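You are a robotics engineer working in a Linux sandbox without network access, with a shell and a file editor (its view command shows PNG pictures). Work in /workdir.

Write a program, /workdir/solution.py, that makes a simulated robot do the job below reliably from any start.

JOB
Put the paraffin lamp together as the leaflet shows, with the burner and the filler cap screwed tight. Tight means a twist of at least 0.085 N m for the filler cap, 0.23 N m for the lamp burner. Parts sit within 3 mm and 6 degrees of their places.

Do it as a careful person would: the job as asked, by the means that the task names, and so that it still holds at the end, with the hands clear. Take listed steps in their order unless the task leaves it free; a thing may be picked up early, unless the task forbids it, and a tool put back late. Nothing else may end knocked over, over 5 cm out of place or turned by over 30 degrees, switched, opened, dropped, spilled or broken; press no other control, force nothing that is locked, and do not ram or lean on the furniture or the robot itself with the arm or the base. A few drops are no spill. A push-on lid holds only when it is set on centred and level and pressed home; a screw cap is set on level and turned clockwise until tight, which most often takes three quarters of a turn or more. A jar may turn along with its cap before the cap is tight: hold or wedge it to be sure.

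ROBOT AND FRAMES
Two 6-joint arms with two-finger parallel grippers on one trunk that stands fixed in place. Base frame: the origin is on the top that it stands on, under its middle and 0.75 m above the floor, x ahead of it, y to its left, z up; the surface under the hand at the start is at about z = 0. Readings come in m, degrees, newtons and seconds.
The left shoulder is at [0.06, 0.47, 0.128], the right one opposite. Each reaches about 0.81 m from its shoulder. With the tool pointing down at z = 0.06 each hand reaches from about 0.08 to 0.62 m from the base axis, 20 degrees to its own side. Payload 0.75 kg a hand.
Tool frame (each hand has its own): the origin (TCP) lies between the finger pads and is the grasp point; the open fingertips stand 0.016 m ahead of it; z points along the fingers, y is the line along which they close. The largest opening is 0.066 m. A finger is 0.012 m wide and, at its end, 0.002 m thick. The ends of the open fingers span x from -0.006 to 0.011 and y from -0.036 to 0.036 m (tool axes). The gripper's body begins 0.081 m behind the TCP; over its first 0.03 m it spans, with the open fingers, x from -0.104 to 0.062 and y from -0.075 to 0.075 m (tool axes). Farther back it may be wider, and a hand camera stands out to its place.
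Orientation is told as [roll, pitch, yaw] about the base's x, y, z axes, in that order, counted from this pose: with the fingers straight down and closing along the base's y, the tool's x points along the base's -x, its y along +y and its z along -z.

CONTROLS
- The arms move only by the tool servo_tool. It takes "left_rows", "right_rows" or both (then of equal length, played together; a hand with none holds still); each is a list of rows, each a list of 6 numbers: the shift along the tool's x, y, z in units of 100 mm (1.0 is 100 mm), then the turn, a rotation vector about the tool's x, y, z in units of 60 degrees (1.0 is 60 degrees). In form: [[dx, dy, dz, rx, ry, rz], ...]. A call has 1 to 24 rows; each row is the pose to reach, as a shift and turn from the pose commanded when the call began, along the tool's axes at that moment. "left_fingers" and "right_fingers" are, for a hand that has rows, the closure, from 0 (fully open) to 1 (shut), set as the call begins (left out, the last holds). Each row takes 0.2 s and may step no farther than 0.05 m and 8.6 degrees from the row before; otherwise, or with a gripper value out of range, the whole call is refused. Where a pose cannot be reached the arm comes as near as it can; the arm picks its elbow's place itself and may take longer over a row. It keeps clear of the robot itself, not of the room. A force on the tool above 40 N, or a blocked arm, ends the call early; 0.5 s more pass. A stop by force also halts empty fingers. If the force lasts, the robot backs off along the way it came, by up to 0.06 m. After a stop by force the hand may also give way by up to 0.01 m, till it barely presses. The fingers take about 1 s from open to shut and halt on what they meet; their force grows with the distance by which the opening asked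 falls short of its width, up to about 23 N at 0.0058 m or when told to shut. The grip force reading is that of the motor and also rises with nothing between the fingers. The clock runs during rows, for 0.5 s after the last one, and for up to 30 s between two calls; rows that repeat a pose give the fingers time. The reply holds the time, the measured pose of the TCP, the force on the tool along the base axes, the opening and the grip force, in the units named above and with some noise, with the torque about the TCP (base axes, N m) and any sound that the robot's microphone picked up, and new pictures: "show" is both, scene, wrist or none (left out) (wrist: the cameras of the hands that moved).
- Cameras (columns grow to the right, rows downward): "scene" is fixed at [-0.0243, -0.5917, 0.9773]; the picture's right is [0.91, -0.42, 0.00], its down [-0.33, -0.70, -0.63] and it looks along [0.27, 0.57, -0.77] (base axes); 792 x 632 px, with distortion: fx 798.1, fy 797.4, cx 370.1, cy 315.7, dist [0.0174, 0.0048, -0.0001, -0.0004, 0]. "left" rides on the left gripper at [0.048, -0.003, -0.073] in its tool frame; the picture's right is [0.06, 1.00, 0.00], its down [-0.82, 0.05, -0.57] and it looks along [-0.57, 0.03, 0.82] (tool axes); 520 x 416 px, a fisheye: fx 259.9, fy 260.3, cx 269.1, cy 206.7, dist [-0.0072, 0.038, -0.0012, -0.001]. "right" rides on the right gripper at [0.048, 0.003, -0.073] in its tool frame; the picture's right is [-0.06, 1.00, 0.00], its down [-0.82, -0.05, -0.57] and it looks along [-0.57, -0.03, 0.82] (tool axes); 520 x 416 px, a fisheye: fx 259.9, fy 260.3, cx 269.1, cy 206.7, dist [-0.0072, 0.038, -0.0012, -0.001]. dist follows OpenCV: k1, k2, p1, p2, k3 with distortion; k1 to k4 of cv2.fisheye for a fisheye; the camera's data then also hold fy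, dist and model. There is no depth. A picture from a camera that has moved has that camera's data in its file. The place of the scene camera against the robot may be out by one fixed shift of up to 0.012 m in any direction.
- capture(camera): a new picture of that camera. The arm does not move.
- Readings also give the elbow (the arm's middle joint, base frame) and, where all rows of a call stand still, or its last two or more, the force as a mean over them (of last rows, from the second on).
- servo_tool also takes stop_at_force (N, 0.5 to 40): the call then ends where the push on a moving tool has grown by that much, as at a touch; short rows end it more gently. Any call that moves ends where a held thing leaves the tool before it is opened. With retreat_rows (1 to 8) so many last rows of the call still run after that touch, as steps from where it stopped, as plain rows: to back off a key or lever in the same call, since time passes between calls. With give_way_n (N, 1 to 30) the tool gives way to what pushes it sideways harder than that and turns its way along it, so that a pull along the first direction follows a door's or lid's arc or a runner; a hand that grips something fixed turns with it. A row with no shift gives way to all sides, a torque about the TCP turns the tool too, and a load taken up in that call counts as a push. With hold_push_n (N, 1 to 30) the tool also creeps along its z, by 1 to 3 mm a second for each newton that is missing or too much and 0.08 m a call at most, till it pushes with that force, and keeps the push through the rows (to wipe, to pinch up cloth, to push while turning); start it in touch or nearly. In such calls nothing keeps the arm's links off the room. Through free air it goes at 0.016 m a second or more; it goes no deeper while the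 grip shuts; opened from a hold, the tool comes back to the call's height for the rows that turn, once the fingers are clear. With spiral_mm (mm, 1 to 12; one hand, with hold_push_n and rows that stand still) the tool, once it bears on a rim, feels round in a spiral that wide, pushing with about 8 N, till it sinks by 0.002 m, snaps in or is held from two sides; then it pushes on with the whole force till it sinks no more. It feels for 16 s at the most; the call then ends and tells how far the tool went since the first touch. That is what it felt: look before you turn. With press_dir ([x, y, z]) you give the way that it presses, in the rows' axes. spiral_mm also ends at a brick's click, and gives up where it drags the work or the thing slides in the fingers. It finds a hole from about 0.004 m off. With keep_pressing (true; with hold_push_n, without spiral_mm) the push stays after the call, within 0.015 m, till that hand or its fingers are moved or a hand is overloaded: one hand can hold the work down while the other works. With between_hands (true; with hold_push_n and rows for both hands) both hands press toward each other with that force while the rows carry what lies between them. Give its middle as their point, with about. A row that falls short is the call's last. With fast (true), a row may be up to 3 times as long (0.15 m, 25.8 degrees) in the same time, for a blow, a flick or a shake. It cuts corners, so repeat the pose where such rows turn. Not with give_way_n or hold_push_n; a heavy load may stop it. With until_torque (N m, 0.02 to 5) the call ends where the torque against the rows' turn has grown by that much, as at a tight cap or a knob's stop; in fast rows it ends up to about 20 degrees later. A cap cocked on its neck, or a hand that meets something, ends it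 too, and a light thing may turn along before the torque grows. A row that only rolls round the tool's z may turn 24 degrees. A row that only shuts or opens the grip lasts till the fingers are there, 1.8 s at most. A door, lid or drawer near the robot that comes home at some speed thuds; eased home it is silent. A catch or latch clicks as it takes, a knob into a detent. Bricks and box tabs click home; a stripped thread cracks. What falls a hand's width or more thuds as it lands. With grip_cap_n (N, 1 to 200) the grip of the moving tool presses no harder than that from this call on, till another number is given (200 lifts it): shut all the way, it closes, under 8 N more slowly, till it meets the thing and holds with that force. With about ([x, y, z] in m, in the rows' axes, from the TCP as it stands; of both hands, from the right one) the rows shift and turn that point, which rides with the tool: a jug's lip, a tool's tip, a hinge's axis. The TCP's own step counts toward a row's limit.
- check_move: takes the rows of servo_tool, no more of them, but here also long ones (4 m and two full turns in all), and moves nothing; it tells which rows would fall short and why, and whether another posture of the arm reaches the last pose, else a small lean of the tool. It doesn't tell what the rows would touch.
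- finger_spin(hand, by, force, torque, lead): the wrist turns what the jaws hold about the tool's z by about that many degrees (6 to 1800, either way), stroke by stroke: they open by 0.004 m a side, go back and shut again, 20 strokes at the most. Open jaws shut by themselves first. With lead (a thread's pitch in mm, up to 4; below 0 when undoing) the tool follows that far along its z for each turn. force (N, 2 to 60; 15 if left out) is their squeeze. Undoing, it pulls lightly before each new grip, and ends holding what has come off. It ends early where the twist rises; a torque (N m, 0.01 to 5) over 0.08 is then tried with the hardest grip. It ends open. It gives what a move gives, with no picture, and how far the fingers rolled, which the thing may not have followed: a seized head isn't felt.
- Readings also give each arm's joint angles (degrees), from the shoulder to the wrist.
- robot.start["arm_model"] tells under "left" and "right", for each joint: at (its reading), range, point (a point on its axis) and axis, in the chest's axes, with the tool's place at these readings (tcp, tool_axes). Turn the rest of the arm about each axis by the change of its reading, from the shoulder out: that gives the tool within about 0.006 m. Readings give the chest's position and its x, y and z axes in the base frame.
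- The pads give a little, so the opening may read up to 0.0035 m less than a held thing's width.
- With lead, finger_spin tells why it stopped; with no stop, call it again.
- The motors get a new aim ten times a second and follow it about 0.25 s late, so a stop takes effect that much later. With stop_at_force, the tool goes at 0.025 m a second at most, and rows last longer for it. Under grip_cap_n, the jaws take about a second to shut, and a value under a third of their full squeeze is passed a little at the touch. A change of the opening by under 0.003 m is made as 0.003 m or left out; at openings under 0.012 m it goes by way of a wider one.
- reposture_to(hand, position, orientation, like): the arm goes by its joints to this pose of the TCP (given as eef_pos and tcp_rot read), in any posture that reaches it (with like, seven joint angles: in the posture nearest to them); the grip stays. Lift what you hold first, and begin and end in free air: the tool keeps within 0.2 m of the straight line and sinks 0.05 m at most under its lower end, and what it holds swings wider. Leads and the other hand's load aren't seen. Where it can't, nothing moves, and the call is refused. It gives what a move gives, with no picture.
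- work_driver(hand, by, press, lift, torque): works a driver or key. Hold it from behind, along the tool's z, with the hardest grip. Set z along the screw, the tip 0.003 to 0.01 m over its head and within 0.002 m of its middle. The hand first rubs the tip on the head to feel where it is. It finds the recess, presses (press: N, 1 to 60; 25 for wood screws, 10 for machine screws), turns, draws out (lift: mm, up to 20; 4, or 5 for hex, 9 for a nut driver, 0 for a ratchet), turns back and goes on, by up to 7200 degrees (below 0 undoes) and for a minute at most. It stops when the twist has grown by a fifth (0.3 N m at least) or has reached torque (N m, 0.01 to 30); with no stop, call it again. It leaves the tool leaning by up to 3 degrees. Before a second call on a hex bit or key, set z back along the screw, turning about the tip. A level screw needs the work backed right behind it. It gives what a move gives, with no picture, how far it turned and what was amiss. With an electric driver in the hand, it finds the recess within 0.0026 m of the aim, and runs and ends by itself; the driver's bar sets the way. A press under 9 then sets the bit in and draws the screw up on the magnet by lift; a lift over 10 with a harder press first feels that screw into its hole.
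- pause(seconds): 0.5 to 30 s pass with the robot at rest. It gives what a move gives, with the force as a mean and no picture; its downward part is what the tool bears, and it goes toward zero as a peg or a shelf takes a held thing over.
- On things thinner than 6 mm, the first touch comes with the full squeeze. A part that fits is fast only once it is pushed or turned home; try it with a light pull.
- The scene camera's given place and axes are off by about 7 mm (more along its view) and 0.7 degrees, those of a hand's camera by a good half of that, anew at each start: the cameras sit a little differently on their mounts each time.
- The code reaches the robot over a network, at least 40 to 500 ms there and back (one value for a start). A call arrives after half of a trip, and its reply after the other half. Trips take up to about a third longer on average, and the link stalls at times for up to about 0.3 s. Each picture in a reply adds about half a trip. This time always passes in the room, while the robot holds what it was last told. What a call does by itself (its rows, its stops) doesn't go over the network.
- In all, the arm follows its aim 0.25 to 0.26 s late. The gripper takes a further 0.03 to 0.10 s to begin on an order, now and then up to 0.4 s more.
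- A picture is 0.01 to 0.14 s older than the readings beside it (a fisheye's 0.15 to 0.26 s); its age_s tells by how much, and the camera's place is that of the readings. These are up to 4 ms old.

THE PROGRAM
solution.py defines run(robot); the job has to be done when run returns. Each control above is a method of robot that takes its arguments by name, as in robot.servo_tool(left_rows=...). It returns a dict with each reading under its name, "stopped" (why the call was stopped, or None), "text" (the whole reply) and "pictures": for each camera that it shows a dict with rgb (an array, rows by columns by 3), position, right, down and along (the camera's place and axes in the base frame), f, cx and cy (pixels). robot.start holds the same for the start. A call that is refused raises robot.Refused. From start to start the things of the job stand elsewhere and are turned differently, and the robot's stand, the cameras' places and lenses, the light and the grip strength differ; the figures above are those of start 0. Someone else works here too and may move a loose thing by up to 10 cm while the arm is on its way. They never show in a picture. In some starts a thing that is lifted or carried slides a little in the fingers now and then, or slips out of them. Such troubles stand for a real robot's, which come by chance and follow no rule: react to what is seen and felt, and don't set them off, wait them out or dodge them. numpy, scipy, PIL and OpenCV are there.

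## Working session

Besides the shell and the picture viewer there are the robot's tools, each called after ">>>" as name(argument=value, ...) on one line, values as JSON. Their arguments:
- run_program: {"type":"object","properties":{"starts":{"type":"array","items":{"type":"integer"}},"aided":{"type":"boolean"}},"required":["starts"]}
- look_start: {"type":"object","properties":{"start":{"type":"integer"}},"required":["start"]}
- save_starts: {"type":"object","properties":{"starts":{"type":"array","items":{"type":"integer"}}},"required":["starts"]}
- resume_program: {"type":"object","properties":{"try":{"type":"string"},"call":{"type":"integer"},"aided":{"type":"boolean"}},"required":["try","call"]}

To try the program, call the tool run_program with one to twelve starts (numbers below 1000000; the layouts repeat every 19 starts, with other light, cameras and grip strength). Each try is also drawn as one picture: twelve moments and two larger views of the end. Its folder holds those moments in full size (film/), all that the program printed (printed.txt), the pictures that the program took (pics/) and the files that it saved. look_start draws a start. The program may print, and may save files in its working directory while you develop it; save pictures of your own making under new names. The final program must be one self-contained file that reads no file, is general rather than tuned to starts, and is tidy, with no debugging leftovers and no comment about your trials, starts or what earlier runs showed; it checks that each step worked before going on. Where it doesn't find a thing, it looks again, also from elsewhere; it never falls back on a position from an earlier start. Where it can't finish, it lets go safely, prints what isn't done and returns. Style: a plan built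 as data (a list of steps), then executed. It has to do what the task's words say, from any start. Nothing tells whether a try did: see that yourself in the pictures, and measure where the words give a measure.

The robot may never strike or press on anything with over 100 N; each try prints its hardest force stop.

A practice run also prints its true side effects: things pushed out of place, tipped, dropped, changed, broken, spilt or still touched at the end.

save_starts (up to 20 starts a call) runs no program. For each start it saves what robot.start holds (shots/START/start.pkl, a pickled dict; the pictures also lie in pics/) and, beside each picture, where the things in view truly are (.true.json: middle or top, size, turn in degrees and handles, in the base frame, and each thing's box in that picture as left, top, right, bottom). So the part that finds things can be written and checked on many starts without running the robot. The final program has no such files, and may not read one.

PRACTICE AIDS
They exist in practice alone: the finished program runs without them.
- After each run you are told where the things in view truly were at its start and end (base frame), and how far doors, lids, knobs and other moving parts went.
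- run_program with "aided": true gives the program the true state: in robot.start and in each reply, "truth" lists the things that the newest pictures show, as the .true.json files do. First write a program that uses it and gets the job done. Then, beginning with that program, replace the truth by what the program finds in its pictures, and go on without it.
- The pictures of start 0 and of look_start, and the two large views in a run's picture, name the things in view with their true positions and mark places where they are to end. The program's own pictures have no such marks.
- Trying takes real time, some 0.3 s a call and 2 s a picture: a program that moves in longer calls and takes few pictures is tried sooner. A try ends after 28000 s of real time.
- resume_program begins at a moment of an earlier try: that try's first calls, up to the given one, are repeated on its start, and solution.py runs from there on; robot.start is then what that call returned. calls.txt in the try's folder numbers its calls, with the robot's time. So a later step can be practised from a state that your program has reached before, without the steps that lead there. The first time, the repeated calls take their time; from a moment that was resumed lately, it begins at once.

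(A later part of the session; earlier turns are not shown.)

View /workdir/tmp/m4.png

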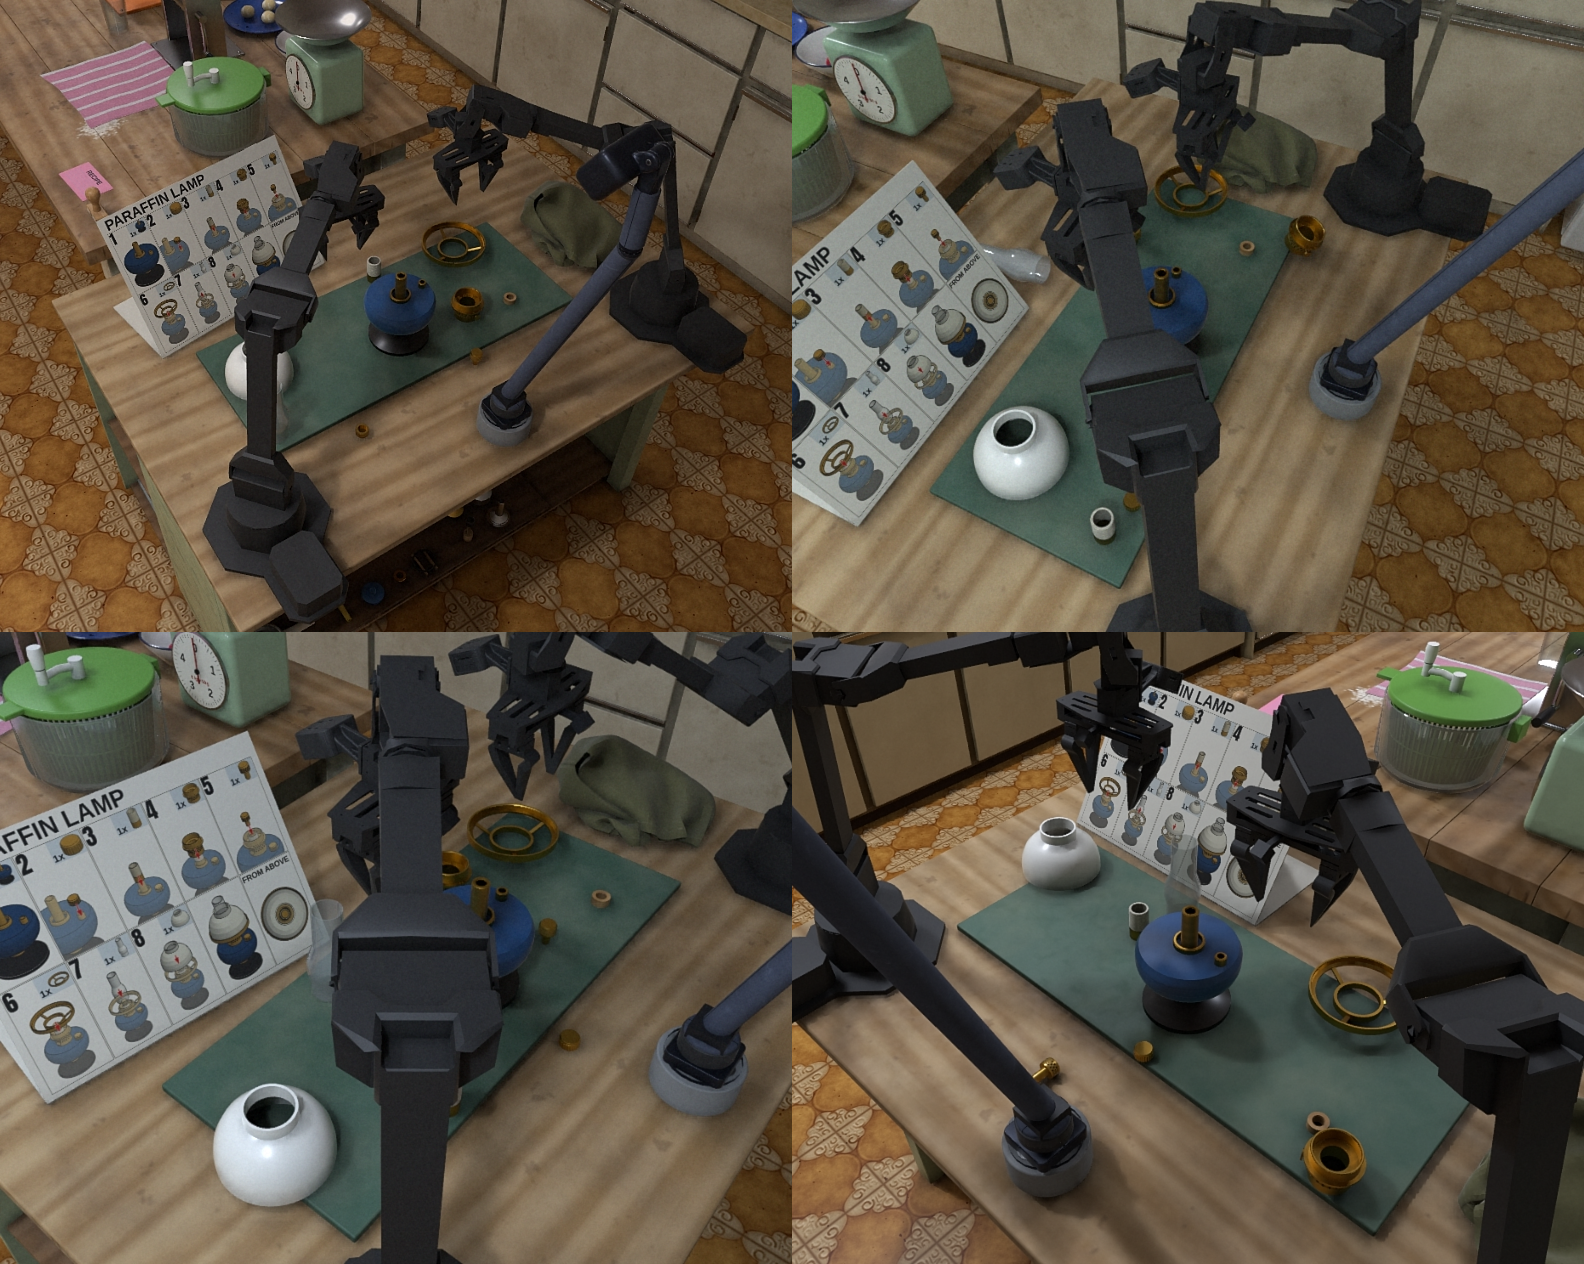

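View /workdir/runs/002_start1/pics/000_scene.png

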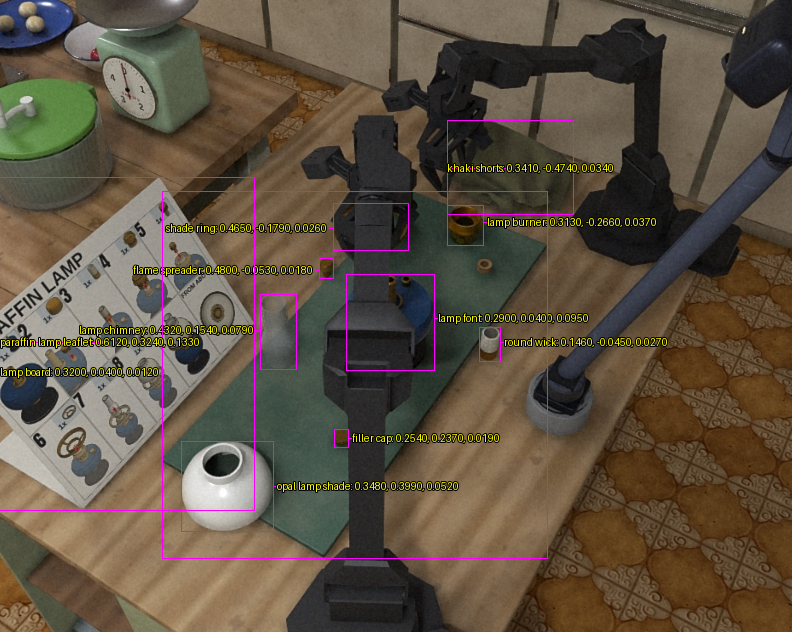

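```bash
cd /workdir; cat > show_truth.py <<'E'
import json,pickle,sys
import numpy as np
names=['lamp font','filler cap','round wick','lamp burner','flame spreader','shade ring','lamp chimney','opal lamp shade']
for s in range(19):
    T={}
    for c in ['scene','left','right']:
        t=json.load(open(f'shots/{s}/pics/000_{c}.true.json'))
        for th in t['things']: T[th['name']]=th
    st=pickle.load(open(f'shots/{s}/start.pkl','rb'))
    print(s,' | '.join(f"{n.split()[-1][:4]} {T[n]['centre'][0]:.2f},{T[n]['centre'][1]:.2f},{T[n]['foot_top_z'][0]:.3f}"+(f" T{T[n]['tilt']}" if T[n]['tilt'] else '') if n in T else n+' ?' for n in names))
    p=st['pictures']['scene']
    print('      cam',p['position'],round(p['f']),'L',st['left_eef_pos'],'R',st['right_eef_pos'], [k for k in T if k not in names and k not in ('lamp board','paraffin lamp leaflet','khaki shorts')], st['pictures']['left']['rgb'].shape, st['pictures']['left']['f'])
E
python3 show_truth.py
```

```text
0 font 0.29,0.09,0.012 | cap 0.22,0.42,0.012 | wick 0.22,0.33,0.012 | burn 0.25,-0.05,0.012 | spre 0.38,-0.26,0.012 | ring 0.43,-0.09,0.012 | chim 0.14,0.31,0.000 | shad 0.38,0.36,0.012
      cam [-0.0243 -0.5917  0.9773] 798 L [0.3001, 0.2926, 0.3236] R [0.3003, -0.4698, 0.3263] [] (416, 520, 3) 259.9
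1 font 0.29,0.04,0.012 | cap 0.25,0.24,0.012 | wick 0.15,-0.04,0.000 | burn 0.31,-0.27,0.012 | spre 0.48,-0.05,0.000 | ring 0.47,-0.18,0.012 | chim 0.43,0.15,0.012 | shad 0.35,0.40,0.012
      cam [-0.2087  0.8605  1.1709] 888 L [0.2774, 0.0855, 0.2842] R [0.269, -0.1077, 0.2843] [] (416, 520, 3) 259.9
2 font 0.29,0.04,0.012 | cap 0.15,0.28,0.000 | wick 0.42,-0.01,0.012 | burn 0.15,0.18,-0.007 T18 | spre 0.40,-0.12,0.012 | ring 0.37,-0.26,0.012 | chim 0.06,0.11,-0.017 T96 | shad 0.38,0.31,0.012
      cam [-0.2999  1.0151  1.5229] 888 L [0.2856, 0.2099, 0.2856] R [0.2836, -0.0626, 0.2834] [] (416, 520, 3) 259.9
3 font 0.29,0.04,0.012 | cap 0.40,0.14,0.012 | wick 0.14,0.32,-0.004 T90 | burn 0.49,-0.08,-0.004 T19 | spre 0.37,-0.12,0.012 | ring 0.40,-0.26,0.012 | chim 0.21,0.18,0.012 | shad 0.36,0.32,0.012
      cam [-0.4461 -1.2902  1.2098] 888 L [0.2947, 0.1973, 0.2852] R [0.3008, -0.4699, 0.3261] [] (416, 520, 3) 259.9
4 font 0.29,0.04,0.012 | cap 0.13,0.23,0.000 T180 | wick 0.45,-0.01,0.012 | burn 0.26,-0.11,0.012 | spre 0.15,-0.05,0.000 | ring 0.43,-0.20,0.012 | chim 0.21,0.37,0.012 | shad 0.35,0.33,0.012
      cam [-0.6859  0.757   1.3568] 888 L [0.3192, 0.1551, 0.2847] R [0.3264, -0.1382, 0.2843] [] (416, 520, 3) 259.9
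5 font 0.29,0.04,0.012 | cap 0.21,0.30,0.012 | wick 0.22,0.36,0.012 | burn 0.15,-0.27,-0.009 T22 | spre 0.43,-0.14,0.012 | ring 0.39,-0.29,0.012 | chim 0.60,0.01,-0.008 T96 | shad 0.38,0.31,0.012
      cam [0.0105 0.6166 0.8795] 663 L [0.3242, 0.1439, 0.2844] R [0.2786, -0.0811, 0.2836] [] (416, 520, 3) 259.9
6 font 0.29,0.04,0.012 | cap 0.14,0.04,0.000 | wick 0.20,0.22,0.012 | burn 0.43,-0.09,0.012 | spre 0.26,-0.09,0.012 | ring 0.42,-0.25,0.012 | chim 0.42,0.17,0.012 | shad 0.30,0.39,0.012
      cam [-0.1198  0.7121  0.8034] 844 L [0.293, 0.2002, 0.2851] R [0.2872, -0.0437, 0.2834] [] (416, 520, 3) 259.9
7 font 0.29,0.04,0.012 | cap 0.18,0.02,0.012 | wick 0.35,0.18,0.012 | burn 0.20,-0.26,0.012 | spre 0.07,0.09,-0.002 T90 | ring 0.45,-0.14,0.012 | chim 0.43,0.17,0.012 | shad 0.38,0.40,0.012
      cam [-0.2643 -0.4065  0.7798] 742 L [0.3043, 0.182, 0.2844] R [0.273, -0.0985, 0.2836] [] (416, 520, 3) 259.9
8 font 0.29,0.04,0.012 | cap 0.26,0.19,0.012 | wick 0.19,0.24,0.012 | burn 0.49,-0.09,-0.007 T20 | spre 0.22,-0.27,0.012 | ring 0.47,-0.27,0.012 | chim 0.43,0.11,0.012 | shad 0.35,0.32,0.012
      cam [-0.2556 -0.9833  0.8892] 888 L [0.2967, 0.1945, 0.2856] R [0.2791, -0.0797, 0.2835] [] (416, 520, 3) 259.9
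9 font 0.29,0.04,0.012 | cap 0.40,0.08,0.012 | wick 0.14,0.19,0.000 | burn 0.24,-0.30,0.012 | spre 0.42,-0.31,0.012 | ring 0.45,-0.17,0.012 | chim 0.23,0.29,0.012 | shad 0.39,0.25,0.012
      cam [-0.3662  0.85    1.0503] 888 L [0.2677, 0.1118, 0.2846] R [0.3196, -0.1531, 0.2847] [] (416, 520, 3) 259.9
10 font 0.29,0.09,0.012 | cap 0.18,0.18,0.012 | wick 0.14,0.24,0.000 | burn 0.15,0.06,-0.005 T19 | spre 0.42,0.10,0.012 | ring 0.42,-0.20,0.012 | chim 0.59,0.00,-0.008 T96 | shad 0.35,0.35,0.012
      cam [-0.1739  0.5149  0.9619] 740 L [0.3421, 0.3818, 0.2858] R [0.3005, -0.4698, 0.3259] [] (416, 520, 3) 259.9
11 font 0.29,0.04,0.012 | cap 0.19,0.14,0.012 | wick 0.23,0.39,0.012 | burn 0.18,-0.13,0.012 | spre 0.29,-0.27,0.012 | ring 0.41,-0.27,0.012 | chim 0.39,0.23,0.012 | shad 0.26,0.27,0.012
      cam [-0.0913 -0.6241  0.8295] 798 L [0.2989, 0.1902, 0.2851] R [0.2861, -0.0499, 0.2834] [] (416, 520, 3) 259.9
12 font 0.29,0.04,0.012 | cap 0.41,0.10,0.012 | wick 0.13,-0.07,-0.007 T90 | burn 0.15,-0.24,-0.006 T19 | spre 0.32,-0.09,0.012 | ring 0.44,-0.17,0.012 | chim 0.14,0.26,0.000 | shad 0.34,0.29,0.012
      cam [0.0169 0.2968 1.0972] 652 L [0.281, 0.0734, 0.2835] R [0.2903, -0.2017, 0.2855] [] (416, 520, 3) 259.9
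13 font 0.29,0.04,0.012 | cap 0.19,0.37,0.012 | wick 0.12,-0.04,-0.006 T90 | burn 0.17,0.18,0.012 | spre 0.18,-0.18,0.012 | ring 0.47,-0.10,0.012 | chim 0.43,0.04,0.012 | shad 0.33,0.38,0.012
      cam [-0.2402 -0.6263  0.861 ] 820 L [0.3306, 0.3532, 0.2859] R [0.3004, -0.4699, 0.3259] [] (416, 520, 3) 259.9
14 font 0.29,0.09,0.012 | cap 0.18,0.06,0.012 | wick 0.19,0.38,0.012 | burn 0.23,-0.07,0.012 | spre 0.42,-0.26,0.012 | ring 0.41,-0.10,0.012 | chim 0.24,0.27,0.012 | shad 0.38,0.36,0.012
      cam [-0.654 -1.058  1.305] 888 L [0.3131, 0.2787, 0.2857] R [0.3006, -0.4699, 0.3259] [] (416, 520, 3) 259.9
15 font 0.29,0.09,0.012 | cap 0.25,0.39,0.012 | wick 0.33,-0.06,0.012 | burn 0.15,0.22,-0.007 T22 | spre 0.19,-0.03,0.012 | ring 0.46,-0.09,0.012 | chim 0.39,0.23,0.012 | shad 0.38,0.45,0.012
      cam [-0.1179 -0.4333  1.0142] 888 L [0.3767, 0.4226, 0.2859] R [0.3007, -0.4697, 0.3267] [] (416, 520, 3) 259.9
16 font 0.29,0.04,0.012 | cap 0.42,0.28,0.012 | wick 0.12,0.16,-0.002 T90 | burn 0.27,-0.26,0.012 | spre 0.41,-0.09,0.012 | ring 0.43,-0.23,0.012 | chim 0.36,0.20,0.012 | shad 0.35,0.40,0.012
      cam [-0.4273  1.0522  1.4701] 888 L [0.3188, 0.1558, 0.2851] R [0.2708, -0.1046, 0.2842] [] (416, 520, 3) 259.9
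17 font 0.29,0.09,0.012 | cap 0.14,0.12,0.000 T180 | wick 0.27,0.36,0.012 | burn 0.32,-0.11,0.012 | spre 0.46,0.04,0.012 | ring 0.48,-0.17,-0.018 T17 | chim 0.06,0.12,-0.017 T96 | shad 0.38,0.36,0.012
      cam [-0.6106  1.0232  1.3501] 888 L [0.3323, 0.2548, 0.285] R [0.3005, -0.4699, 0.3267] [] (416, 520, 3) 259.9
18 font 0.29,0.04,0.012 | cap 0.15,0.23,0.000 | wick 0.41,0.08,0.012 | burn 0.14,0.07,0.000 | spre 0.15,-0.08,0.000 | ring 0.45,-0.23,0.012 | chim 0.26,0.21,0.012 | shad 0.38,0.31,0.012
      cam [-0.2122 -0.5567  0.8191] 769 L [0.29, 0.2042, 0.2855] R [0.2853, -0.0522, 0.2837] [] (416, 520, 3) 259.9
```

```bash
cd /workdir; mkdir -p dev; cat > dev/base0.py <<'E'
import numpy as np, cv2, pickle, os, sys, time
from scipy.spatial.transform import Rotation as Rot
R0=np.diag([-1.,1,-1])
def rpy2R(r): return Rot.from_euler('xyz',r,degrees=True).as_matrix()@R0
def R2rpy(R): return Rot.from_matrix(R@R0.T).as_euler('xyz',degrees=True)
class Arm:
    def __init__(s,robot,h):
        s.robot=robot;s.h=h;s.r=robot.start
        s.p,s.R=s.meas()
    def meas(s):
        return np.array(s.r[s.h+'_eef_pos']),rpy2R(s.r[s.h+'_tcp_rot'])
    def rows(s,p,R,v=0.04,w=7.5):
        d=s.R.T@(np.array(p)-s.p); rv=Rot.from_matrix(s.R.T@R).as_rotvec()
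        n=int(max(1,np.ceil(np.linalg.norm(d)/v),np.ceil(np.degrees(np.linalg.norm(rv))/w)))
        return [list(np.r_[d*10,np.degrees(rv)/60]*k/n) for k in range(1,n+1)]
    def go(s,p,R,hold=2,v=0.04,w=7.5,**kw):
        while True:
            rows=s.rows(p,R,v,w)
            last=len(rows)+hold<=24
            rows=rows+[rows[-1]]*hold if last else rows[:22]
            k=dict(kw) if last else {}
            if 'fingers' in k: k[s.h+'_fingers']=k.pop('fingers')
            s.r=s.robot.servo_tool(**{s.h+'_rows':rows},**k)
            e=np.array(rows[-1])
            s.p=s.p+s.R@e[:3]/10; s.R=s.R@Rot.from_rotvec(np.radians(e[3:]*60)).as_matrix()
            if last: return s.r
E
cat dev/base0.py > solution.py; cat >> solution.py <<'E'
def run(robot):
    print(os.getcwd(), os.listdir('.'), [a for a in dir(robot) if not a.startswith('_')], os.cpu_count())
    L=Arm(robot,'left'); R=Arm(robot,'right')
    log=[]
    def shot(A,p,rpy,show='wrist'):
        r=A.go(p,rpy2R(rpy),show=show,hold=3)
        h=A.h
        print('cmd',p,rpy,'meas',r[h+'_eef_pos'],r[h+'_tcp_rot'],'F',r[h+'_ft_force'],r[h+'_joint angles'],r['stopped'],r['clock'])
        log.append(r)
        return r
    r=shot(L,[0.42,0.42,0.26],[0,-25,0]); print(r['text']); print(r.keys()); print(r.get('truth'))
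    shot(L,[0.46,0.42,0.22],[0,-30,0])
    shot(L,[0.46,0.32,0.22],[0,-30,0])
    shot(L,[0.46,0.22,0.22],[0,-30,0])
    shot(L,[0.46,0.22,0.17],[0,-30,0])
    shot(L,[0.46,0.32,0.17],[0,-30,0])
    shot(L,[0.46,0.42,0.17],[0,-30,0])
    shot(L,[0.29,0.30,0.26],[0,0,0])
    shot(L,[0.29,0.09,0.22],[0,0,0],'both')
    shot(L,[0.29,0.09,0.30],[0,0,0])
    shot(L,[0.29,0.09,0.40],[0,0,0])
    shot(L,[0.29,0.30,0.30],[0,0,0])
    shot(L,[0.223,0.332,0.16],[0,0,0])
    shot(L,[0.224,0.424,0.07],[0,0,0])
    shot(L,[0.224,0.424,0.2],[0,0,0])
    shot(L,[0.145,0.314,0.18],[0,0,0])
    shot(R,[0.381,-0.257,0.09],[0,0,0])
    shot(R,[0.426,-0.089,0.09],[0,0,0])
    shot(R,[0.252,-0.054,0.11],[0,0,0],'both')
    pickle.dump(log,open('log.pkl','wb'))
E
```

```text
(no output)
```

>>> run_program(starts=[0], aided=true)

```text
start 0: the program ran to its end; ended at 40 s after 19 calls; force stops 1, the hardest at 55 N; side effects: none; picture: runs/003_start0/film.png
truly, at the start (base frame, m): round wick middle [0.223, 0.332, 0.039], turned 4.0 degrees; flame spreader middle [0.381, -0.257, 0.03], turned 115.0 degrees; shade ring middle [0.426, -0.089, 0.026], turned 64.0 degrees; lamp chimney middle [0.145, 0.314, 0.067], turned -162.0 degrees; opal lamp shade middle [0.38, 0.36, 0.052], turned -90.0 degrees; filler cap middle [0.224, 0.424, 0.019], turned 106.0 degrees; lamp burner middle [0.252, -0.054, 0.037], turned -79.0 degrees; khaki shorts middle [0.341, -0.424, 0.034], its own corners (two of the hem, then the upper outer ends) [[0.351, -0.378, 0.001], [0.222, -0.387, 0.001], [0.223, -0.491, 0.006], [0.371, -0.517, 0.002]], the middle of its top edge [0.265, -0.444, 0.001], 18% lying open; lamp font middle [0.29, 0.09, 0.095], turned -90.0 degrees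; lamp board middle [0.32, 0.09, 0.012], turned -90.0 degrees; paraffin lamp leaflet middle [0.621, 0.318, 0.133], turned -87.0 degrees
truly, at the end (base frame, m): round wick middle [0.244, 0.368, 0.027], turned -31.0 degrees; flame spreader middle [0.381, -0.257, 0.03], turned 115.0 degrees; shade ring middle [0.426, -0.089, 0.026], turned 64.0 degrees; lamp chimney middle [0.145, 0.314, 0.067], turned -162.0 degrees; opal lamp shade middle [0.38, 0.36, 0.052], turned -90.0 degrees; filler cap middle [0.224, 0.424, 0.019], turned 106.0 degrees; lamp burner middle [0.252, -0.054, 0.037], turned -79.0 degrees; lamp font middle [0.29, 0.09, 0.095], turned -90.0 degrees; lamp board middle [0.32, 0.09, 0.012], turned -90.0 degrees; khaki shorts middle [0.341, -0.424, 0.034], its own corners (two of the hem, then the upper outer ends) [[0.351, -0.378, 0.001], [0.222, -0.387, 0.001], [0.223, -0.491, 0.006], [0.371, -0.517, 0.002]], the middle of its top edge [0.265, -0.444, 0.001], 18% lying open
2, -20.9, 62.6, 46.0] None 7.8
cmd [0.46, 0.22, 0.17] [0, -30, 0] meas [0.4603, 0.219, 0.1753] [-0.6, -30.3, 0.6] F [0.3, -1.0, 4.3] [39.8, 7.5, 0.0, 95.9, -23.0, 54.5, 50.0] None 9.6
cmd [0.46, 0.32, 0.17] [0, -30, 0] meas [0.4603, 0.3188, 0.1622] [0.3, -28.9, 0.0] F [6.3, -3.9, 0.5] [26.6, -1.0, 0.0, 108.8, -17.5, 47.4, 35.7] None 11.5
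cmd [0.46, 0.42, 0.17] [0, -30, 0] meas [0.4603, 0.4181, 0.1646] [-0.3, -28.9, 0.3] F [8.5, -2.8, 1.4] [9.6, -6.9, 0.0, 115.0, -6.5, 43.6, 13.4] None 13.4
cmd [0.29, 0.3, 0.26] [0, 0, 0] meas [0.2912, 0.3017, 0.2562] [0.5, 0.3, 0.0] F [-1.7, 1.4, -5.1] [36.2, -13.3, 0.0, 99.1, -0.2, 94.9, 36.2] None 15.9
cmd [0.29, 0.09, 0.22] [0, 0, 0] meas [0.2891, 0.0918, 0.221] [0.2, -0.2, -0.1] F [-5.0, 9.5, -5.0] [58.9, 16.8, 0.0, 68.9, -0.3, 94.4, 58.8] None 18.4
cmd [0.29, 0.09, 0.3] [0, 0, 0] meas [0.2894, 0.091, 0.3007] [0.2, -0.3, 0.1] F [-6.4, 12.7, -10.0] [58.9, 21.7, 0.0, 45.6, -0.3, 112.8, 58.8] None 20.4
cmd [0.29, 0.09, 0.4] [0, 0, 0] meas [0.2895, 0.0911, 0.3357] [0.2, -0.3, 0.1] F [-6.6, 11.9, -9.7] [58.9, 29.7, 0.0, 24.4, -0.4, 126.0, 58.8] None 21.7
cmd [0.29, 0.3, 0.3] [0, 0, 0] meas [0.2915, 0.2993, 0.2302] [0.6, 0.4, 0.0] F [6.5, -4.8, 4.5] [36.6, -13.1, 0.0, 103.8, -0.2, 90.0, 36.5] None 24.3
cmd [0.223, 0.332, 0.16] [0, 0, 0] meas [0.2237, 0.333, 0.0932] [0.3, 0.2, 0.0] F [6.1, -2.9, 0.6] [40.1, -21.1, 0.0, 138.1, -0.2, 63.3, 40.1] None 26.4
cmd [0.224, 0.424, 0.07] [0, 0, 0] meas [0.2399, 0.3676, 0.0575] [-4.5, -4.3, 1.0] F [-0.3, 0.3, 0.8] [27.9, -22.4, 0.0, 147.4, 2.5, 49.1, 27.2] stopped in row 4 (left hand): the force on the tool passed its limit at 55 N (the readings are from after the stop); the commanded pose is now the measured one 27.9
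cmd [0.224, 0.424, 0.2] [0, 0, 0] meas [0.229, 0.3767, 0.1819] [-3.8, -3.3, 0.4] F [1.3, -1.5, -4.7] [27.0, -34.7, 0.0, 130.0, 1.9, 80.1, 27.0] None 30.0
cmd [0.145, 0.314, 0.18] [0, 0, 0] meas [0.152, 0.2685, 0.1684] [-3.5, -4.2, 0.4] F [-1.5, 4.5, -2.6] [67.8, -28.4, 0.0, 128.7, -2.6, 75.0, 68.6] None 32.2
cmd [0.381, -0.257, 0.09] [0, 0, 0] meas [0.3781, -0.2599, 0.0895] [-0.5, 0.3, -0.2] F [-6.5, -5.0, -0.2] [33.6, 9.8, 0.0, 104.6, -0.2, 66.1, 33.8] None 35.3
cmd [0.426, -0.089, 0.09] [0, 0, 0] meas [0.4256, -0.0921, 0.0881] [-0.6, 0.1, -0.1] F [-11.2, -11.7, -1.9] [46.1, 37.7, 0.0, 60.2, -0.3, 82.6, 46.2] None 37.6
cmd [0.252, -0.054, 0.11] [0, 0, 0] meas [0.254, -0.054, 0.0938] [-2.2, 0.5, -0.1] F [5.3, 12.8, -0.4] [65.2, 24.5, 0.0, 81.5, -0.4, 76.2, 65.3] None 39.9
```

```bash
cd /workdir/runs/003_start0; ls . pics film; head -c 5500 printed.txt; cat calls.txt | cut -c1-250 | head -30; python3 -c "
import pickle
l=pickle.load(open('log.pkl','rb'))
print(l[10]['text'])
"
```

```text
.:
calls.txt
film
film.png
log.pkl
pics
printed.txt
solution.py

film:
00_0s.png
01_6s.png
02_6s.png
03_11s.png
04_18s.png
05_24s.png
06_24s.png
07_30s.png
08_35s.png
09_40s.png
10_40s.png
11_40s.png

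pics:
000_left.json
000_left.png
000_right.json
000_right.png
000_scene.json
000_scene.png
001_left.json
001_left.png
002_left.json
002_left.png
003_left.json
003_left.png
005_left.json
005_left.png
006_left.json
006_left.png
007_left.json
007_left.png
009_left.json
009_left.png
010_left.json
010_left.png
011_left.json
011_left.png
011_scene.json
011_scene.png
012_left.json
012_left.png
013_left.json
013_left.png
014_left.json
014_left.png
016_left.json
016_left.png
017_left.json
017_left.png
018_left.json
018_left.png
020_left.json
020_left.png
021_right.json
021_right.png
023_right.json
023_right.png
024_right.json
024_right.png
024_scene.json
024_scene.png
/workdir/runs/003_start0 ['.link', 'solution.py', 'printed.txt', 'pics'] ['Refused', 'start'] 2
cmd [0.42, 0.42, 0.26] [0, -25, 0] meas [0.4209, 0.4195, 0.2556] [-0.1, -23.9, 0.1] F [6.6, -1.9, 4.5] [10.1, -14.1, 0.0, 103.2, -4.3, 67.4, 11.0] None 2.2
clock: 2.2
left_eef_pos: [0.4209, 0.4195, 0.2556]
left_tcp_rot: [-0.1, -23.9, 0.1]
left_ft_force: [6.6, -1.9, 4.5]
left_mean force: [7.67, -2.05, 3.8]
left_moment: [0.08, 0.25, 0.02]
left_opening: 0.0661
left_gripper_force: 0.1
left_joint angles: [10.1, -14.1, 0.0, 103.2, -4.3, 67.4, 11.0]
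left_elbow: [0.045, 0.4731, 0.4341]
right_eef_pos: [0.3003, -0.4694, 0.3263]
right_tcp_rot: [0.0, 0.4, 0.2]
right_ft_force: [0.3, -0.5, 0.5]
right_mean force: [0.29, 0.21, 0.12]
right_moment: [-0.05, 0.02, 0.0]
right_opening: 0.0661
right_gripper_force: 0.1
right_joint angles: [0.0, -19.3, 0.0, 90.8, 0.1, 108.9, -0.2]
right_elbow: [0.0169, -0.47, 0.4311]
left joints allow a turn about the tool's z of: [180.0, -160.0]
chest position: [-0.0001, -0.0001, 0.1279]
chest axes: [[1.0, 0.0, 0.0], [0.0, 1.0, 0.0], [0.0, 0.0, 1.0]]
dict_keys(['stopped', 'text', 'clock', 'left_eef_pos', 'left_tcp_rot', 'left_ft_force', 'left_mean force', 'left_moment', 'left_opening', 'left_gripper_force', 'left_joint angles', 'left_elbow', 'right_eef_pos', 'right_tcp_rot', 'right_ft_force', 'right_mean force', 'right_moment', 'right_opening', 'right_gripper_force', 'right_joint angles', 'right_elbow', "left joints allow a turn about the tool's z of", 'chest position', 'chest axes', 'truth', 'pictures'])
[{'name': 'round wick', 'centre': [0.223, 0.332, 0.039], 'size': [0.03, 0.03, 0.053], 'yaw': 4.0, 'tilt': 0, 'foot_top_z': [0.012, 0.065]}, {'name': 'flame spreader', 'centre': [0.381, -0.257, 0.03], 'size': [0.024, 0.024, 0.035], 'yaw': 115.0, 'tilt': 0, 'foot_top_z': [0.012, 0.047]}, {'name': 'shade ring', 'centre': [0.426, -0.089, 0.026], 'size': [0.141, 0.141, 0.028], 'yaw': 64.0, 'tilt': 0, 'foot_top_z': [0.012, 0.04]}, {'name': 'lamp chimney', 'centre': [0.145, 0.314, 0.067], 'size': [0.058, 0.055, 0.134], 'yaw': -162.0, 'tilt': 0, 'foot_top_z': [0.0, 0.134]}, {'name': 'opal lamp shade', 'centre': [0.38, 0.36, 0.052], 'size': [0.132, 0.129, 0.08], 'yaw': -90.0, 'tilt': 0, 'foot_top_z': [0.012, 0.092]}, {'name': 'filler cap', 'centre': [0.224, 0.424, 0.019], 'size': [0.025, 0.025, 0.014], 'yaw':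 106.0, 'tilt': 0, 'foot_top_z': [0.012, 0.026]}, {'name': 'lamp burner', 'centre': [0.252, -0.054, 0.037], 'size': [0.068, 0.07, 0.05], 'yaw': -79.0, 'tilt': 0, 'foot_top_z': [0.012, 0.062]}, {'name': 'paraffin lamp leaflet', 'centre': [0.621, 0.318, 0.133], 'size': [0.42, 0.193, 0.265], 'yaw': -87.0, 'tilt': 0, 'foot_top_z': [0.0, 0.265]}, {'name': 'khaki shorts', 'centre': [0.341, -0.424, 0.034], 'corners': [[0.192, -0.386, 0.002], [0.217, -0.505, 0.003], [0.446, -0.479, 0.001], [0.415, -0.331, 0.034]], 'top_z': 0.115, 'own_corners': [[0.351, -0.378, 0.001], [0.222, -0.387, 0.001], [0.223, -0.491, 0.006], [0.371, -0.517, 0.002]], 'lies_open': 0.18, 'neck': [0.265, -0.444, 0.001]}, {'name': 'lamp font', 'centre': [0.29, 0.09, 0.095], 'size': [0.142, 0.142, 0.165], 'yaw': -90.0, 'tilt': 0, 'foot_top_z': [0.012, 0.177]}, {'name': 'lamp board', 'centre': [0.32, 0.09, 0.012], 'size': [0.74, 0.3, 0.024], 'yaw': -90.0, 'tilt': 0, 'foot_top_z': [0.0, 0.024]}]
cmd [0.46, 0.42, 0.22] [0, -30, 0] meas [0.4588, 0.418, 0.2239] [-0.7, -30.3, 0.3] F [0.6, -0.3, 4.2] [9.5, -10.4, 0.0, 107.6, -5.3, 52.9, 11.6] None 4.0
cmd [0.46, 0.32, 0.22] [0, -30, 0] meas [0.4578, 0.3206, 0.219] [-0.6, -29.8, 0.5] F [-5.9, 3.9, -4.1] [26.4, -4.5, 0.0, 102.0, -15.1, 56.1, 32.2] None 5.9
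cmd [0.46, 0.22, 0.22] [0, -30, 0] meas [0.4584, 0.2206, 0.22] [-0.3, -29.9, 0.3] F [-6.3, 5.7, -4.2] [39.8, 6.0, 0.0, 89.2, -20.9, 62.6, 46.0] None 7.8
cmd [0.46, 0.22, 0.17] [0, -30, 0] meas [0.4603, 0.219, 0.1753] [-0.6, -30.3, 0.6] F [0.3, -1.0, 4.3] [39.8, 7.5, 0.0, 95.9, -23.0, 54.5, 50.0] None 9.6
cmd [0.46, 0.32, 0.17] [0, -30, 0] meas [0.4603, 0.3188, 0.1622] [0.3, -28.9, 0.0] F [6.3, -3.9, 0.5] [26.6, -1.0, 0.0, 108.8, -17.5, 47.4, 35.7] None 11.5
cmd [0.46, 0.42, 0.17] [0, -30, 0] meas [0.4603, 0.4181, 0.1646] [-0.3, -28.9, 0.3] F [8.5, -2.8, 1.4] [9.6, -6.9, 0.0, 115.0, -6.5, 43.6, 13.4] None 13.4
cmd [0.29, 0.3, 0.26] [0, 0, 0] meas [0.2912, 0.3017, 0.2562] [0.5, 0.3, 0.0] F [-1.7, 1.4, -5.1] [36.2, -13.3, 0.0, 99.1, -0.2, 94.9, 36.2] None 15.9
cmd [0.29, 0.09, 0.22] [0, 0, 0] meas [0.2891, 0.0918, 0.221] [0.2, -0.2, -0.1] F [-5.0, 9.5, -5.0] [58.9, 16.8, 0.0, 68.9, -0.3, 94.4, 58.8] None 18.4
cmd [0.29, 0.09, 0.3] [0, 0, 0] meas [0.2894, 0.091, 0.3007] [0.2, -0.3, 0.1] F [-6.4, 12.7, -10.0] [58.9, 21.7, 0.0, 45.6, -0.3, 112.8, 58.8] None 20.4
cmd [0.29, 0.09, 0.4] [0, 0, 0] meas [0.2895, 0.0911, 0.3357] [0.2, -0.3, 0.1] F [-6.6, 11.9, -9.7] [58.9, 29.7, 0.0, 24.4, -0.4, 126.0, 58.8] None 21.7
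cmd [0.29, 0.3, 0.3] [0, 0, 0] meas [0.2915, 0.2993, 0.2302] [0.6, 0.4, 0.0] F [6.5, -4.8, 4.5] [36.6, -13.1, 0.0, 103.8, -0.2, 90.0, 36.5] None 24.3
cmd [0.223, 0.332, 0.16] [0, 0, 0] meas [0.2237, 0.333, 0.0932] [0.3, 0.2, 0.0] F [6.1, -2.9, 0.6] [40.1, -21.1, 0.0, 138.1, -0.2, 63.3, 40.1] None 26.4
cmd [0.224, 0.424, 0.07] [0, 0, 0] meas [0.2399, 0.3676, 0.0575] [-4.5, -4.3, 1.0] F [-0.3, 0.3, 0.8] [27.9, -22.4, 0.0, 147.4, 2.5, 49.1, 27.2] stopped in row 4 (left hand): the force on the tool passed its limit at 55 N (the readings are from after the stop); the commanded pose is now the measured one 27.9
cmd [0.224, 0.424, 0.2] [0, 0, 0] me1 2.2 s servo_tool
2 4.0 s servo_tool
3 5.9 s servo_tool
4 7.8 s servo_tool
5 9.6 s servo_tool
6 11.5 s servo_tool
7 13.4 s servo_tool
8 15.9 s servo_tool
9 18.4 s servo_tool
10 20.4 s servo_tool
11 21.7 s servo_tool
12 24.3 s servo_tool
13 26.4 s servo_tool
14 27.9 s servo_tool
15 30.0 s servo_tool
16 32.2 s servo_tool
17 35.3 s servo_tool
18 37.6 s servo_tool
19 39.9 s servo_tool
clock: 21.7
left_eef_pos: [0.2895, 0.0911, 0.3357]
left_tcp_rot: [0.2, -0.3, 0.1]
left_ft_force: [-6.6, 11.9, -9.7]
left_moment: [-0.22, -0.09, 0.0]
left_opening: 0.0661
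left_gripper_force: 0.0
left_joint angles: [58.9, 29.7, 0.0, 24.4, -0.4, 126.0, 58.8]
left_elbow: [0.163, 0.2982, 0.3589]
left hand out of reach, approached as far as the arm can: row 2 (row 2: joint 5 at its end (1 is at the shoulder); short by 0.033 m and 0.0 degrees)
right_eef_pos: [0.3002, -0.4695, 0.3262]
right_tcp_rot: [0.1, 0.4, 0.2]
right_ft_force: [-0.1, 1.3, -0.4]
right_moment: [0.01, 0.02, -0.01]
right_opening: 0.0661
right_gripper_force: 0.1
right_joint angles: [0.0, -19.3, 0.0, 90.8, 0.1, 108.9, -0.2]
right_elbow: [0.0169, -0.47, 0.4311]
left joints allow a turn about the tool's z of: [230.0, -110.0]
chest position: [-0.0001, -0.0001, 0.1279]
chest axes: [[1.0, 0.0, 0.0], [0.0, 1.0, 0.0], [0.0, 0.0, 1.0]]
```

```bash
cd /workdir; cat > dev/mont.py <<'E'
import cv2,sys,numpy as np
def mont(files,out,cols=3,scale=1.0,rot=False,gamma=1.0):
    ims=[]
    for f in files:
        i=cv2.imread(f) if isinstance(f,str) else f
        if rot: i=i[::-1,::-1].copy()
        if gamma!=1: i=(255*(i/255.)**gamma).astype(np.uint8)
        i=cv2.resize(i,None,fx=scale,fy=scale,interpolation=cv2.INTER_CUBIC if scale>1 else cv2.INTER_AREA)
        if isinstance(f,str): cv2.putText(i,f.split('/')[-1],(3,14),0,0.5,(0,255,255),1)
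        ims.append(i)
    H=max(i.shape[0] for i in ims);W=max(i.shape[1] for i in ims)
    ims=[np.pad(i,((0,H-i.shape[0]),(0,W-i.shape[1]),(0,0))) for i in ims]
    while len(ims)%cols: ims.append(np.zeros_like(ims[0]))
    cv2.imwrite(out,np.vstack([np.hstack(ims[k:k+cols]) for k in range(0,len(ims),cols)]))
if __name__=='__main__':
    import argparse
    a=argparse.ArgumentParser();a.add_argument('out');a.add_argument('files',nargs='+');a.add_argument('-c',type=int,default=3);a.add_argument('-s',type=float,default=1);a.add_argument('-r',action='store_true');a.add_argument('-g',type=float,default=1)
    a=a.parse_args();mont(a.files,a.out,a.c,a.s,a.r,a.g)
E
cd runs/003_start0/pics; python3 /workdir/dev/mont.py /workdir/tmp/a.png 002_left.png 003_left.png 005_left.png 006_left.png -c 2 -s 1.7 -r;  python3 /workdir/dev/mont.py /workdir/tmp/b.png 010_left.png 011_left.png 012_left.png 014_left.png 016_left.png 020_left.png 021_right.png 023_right.png 024_right.png
```

```text
(no output)
```

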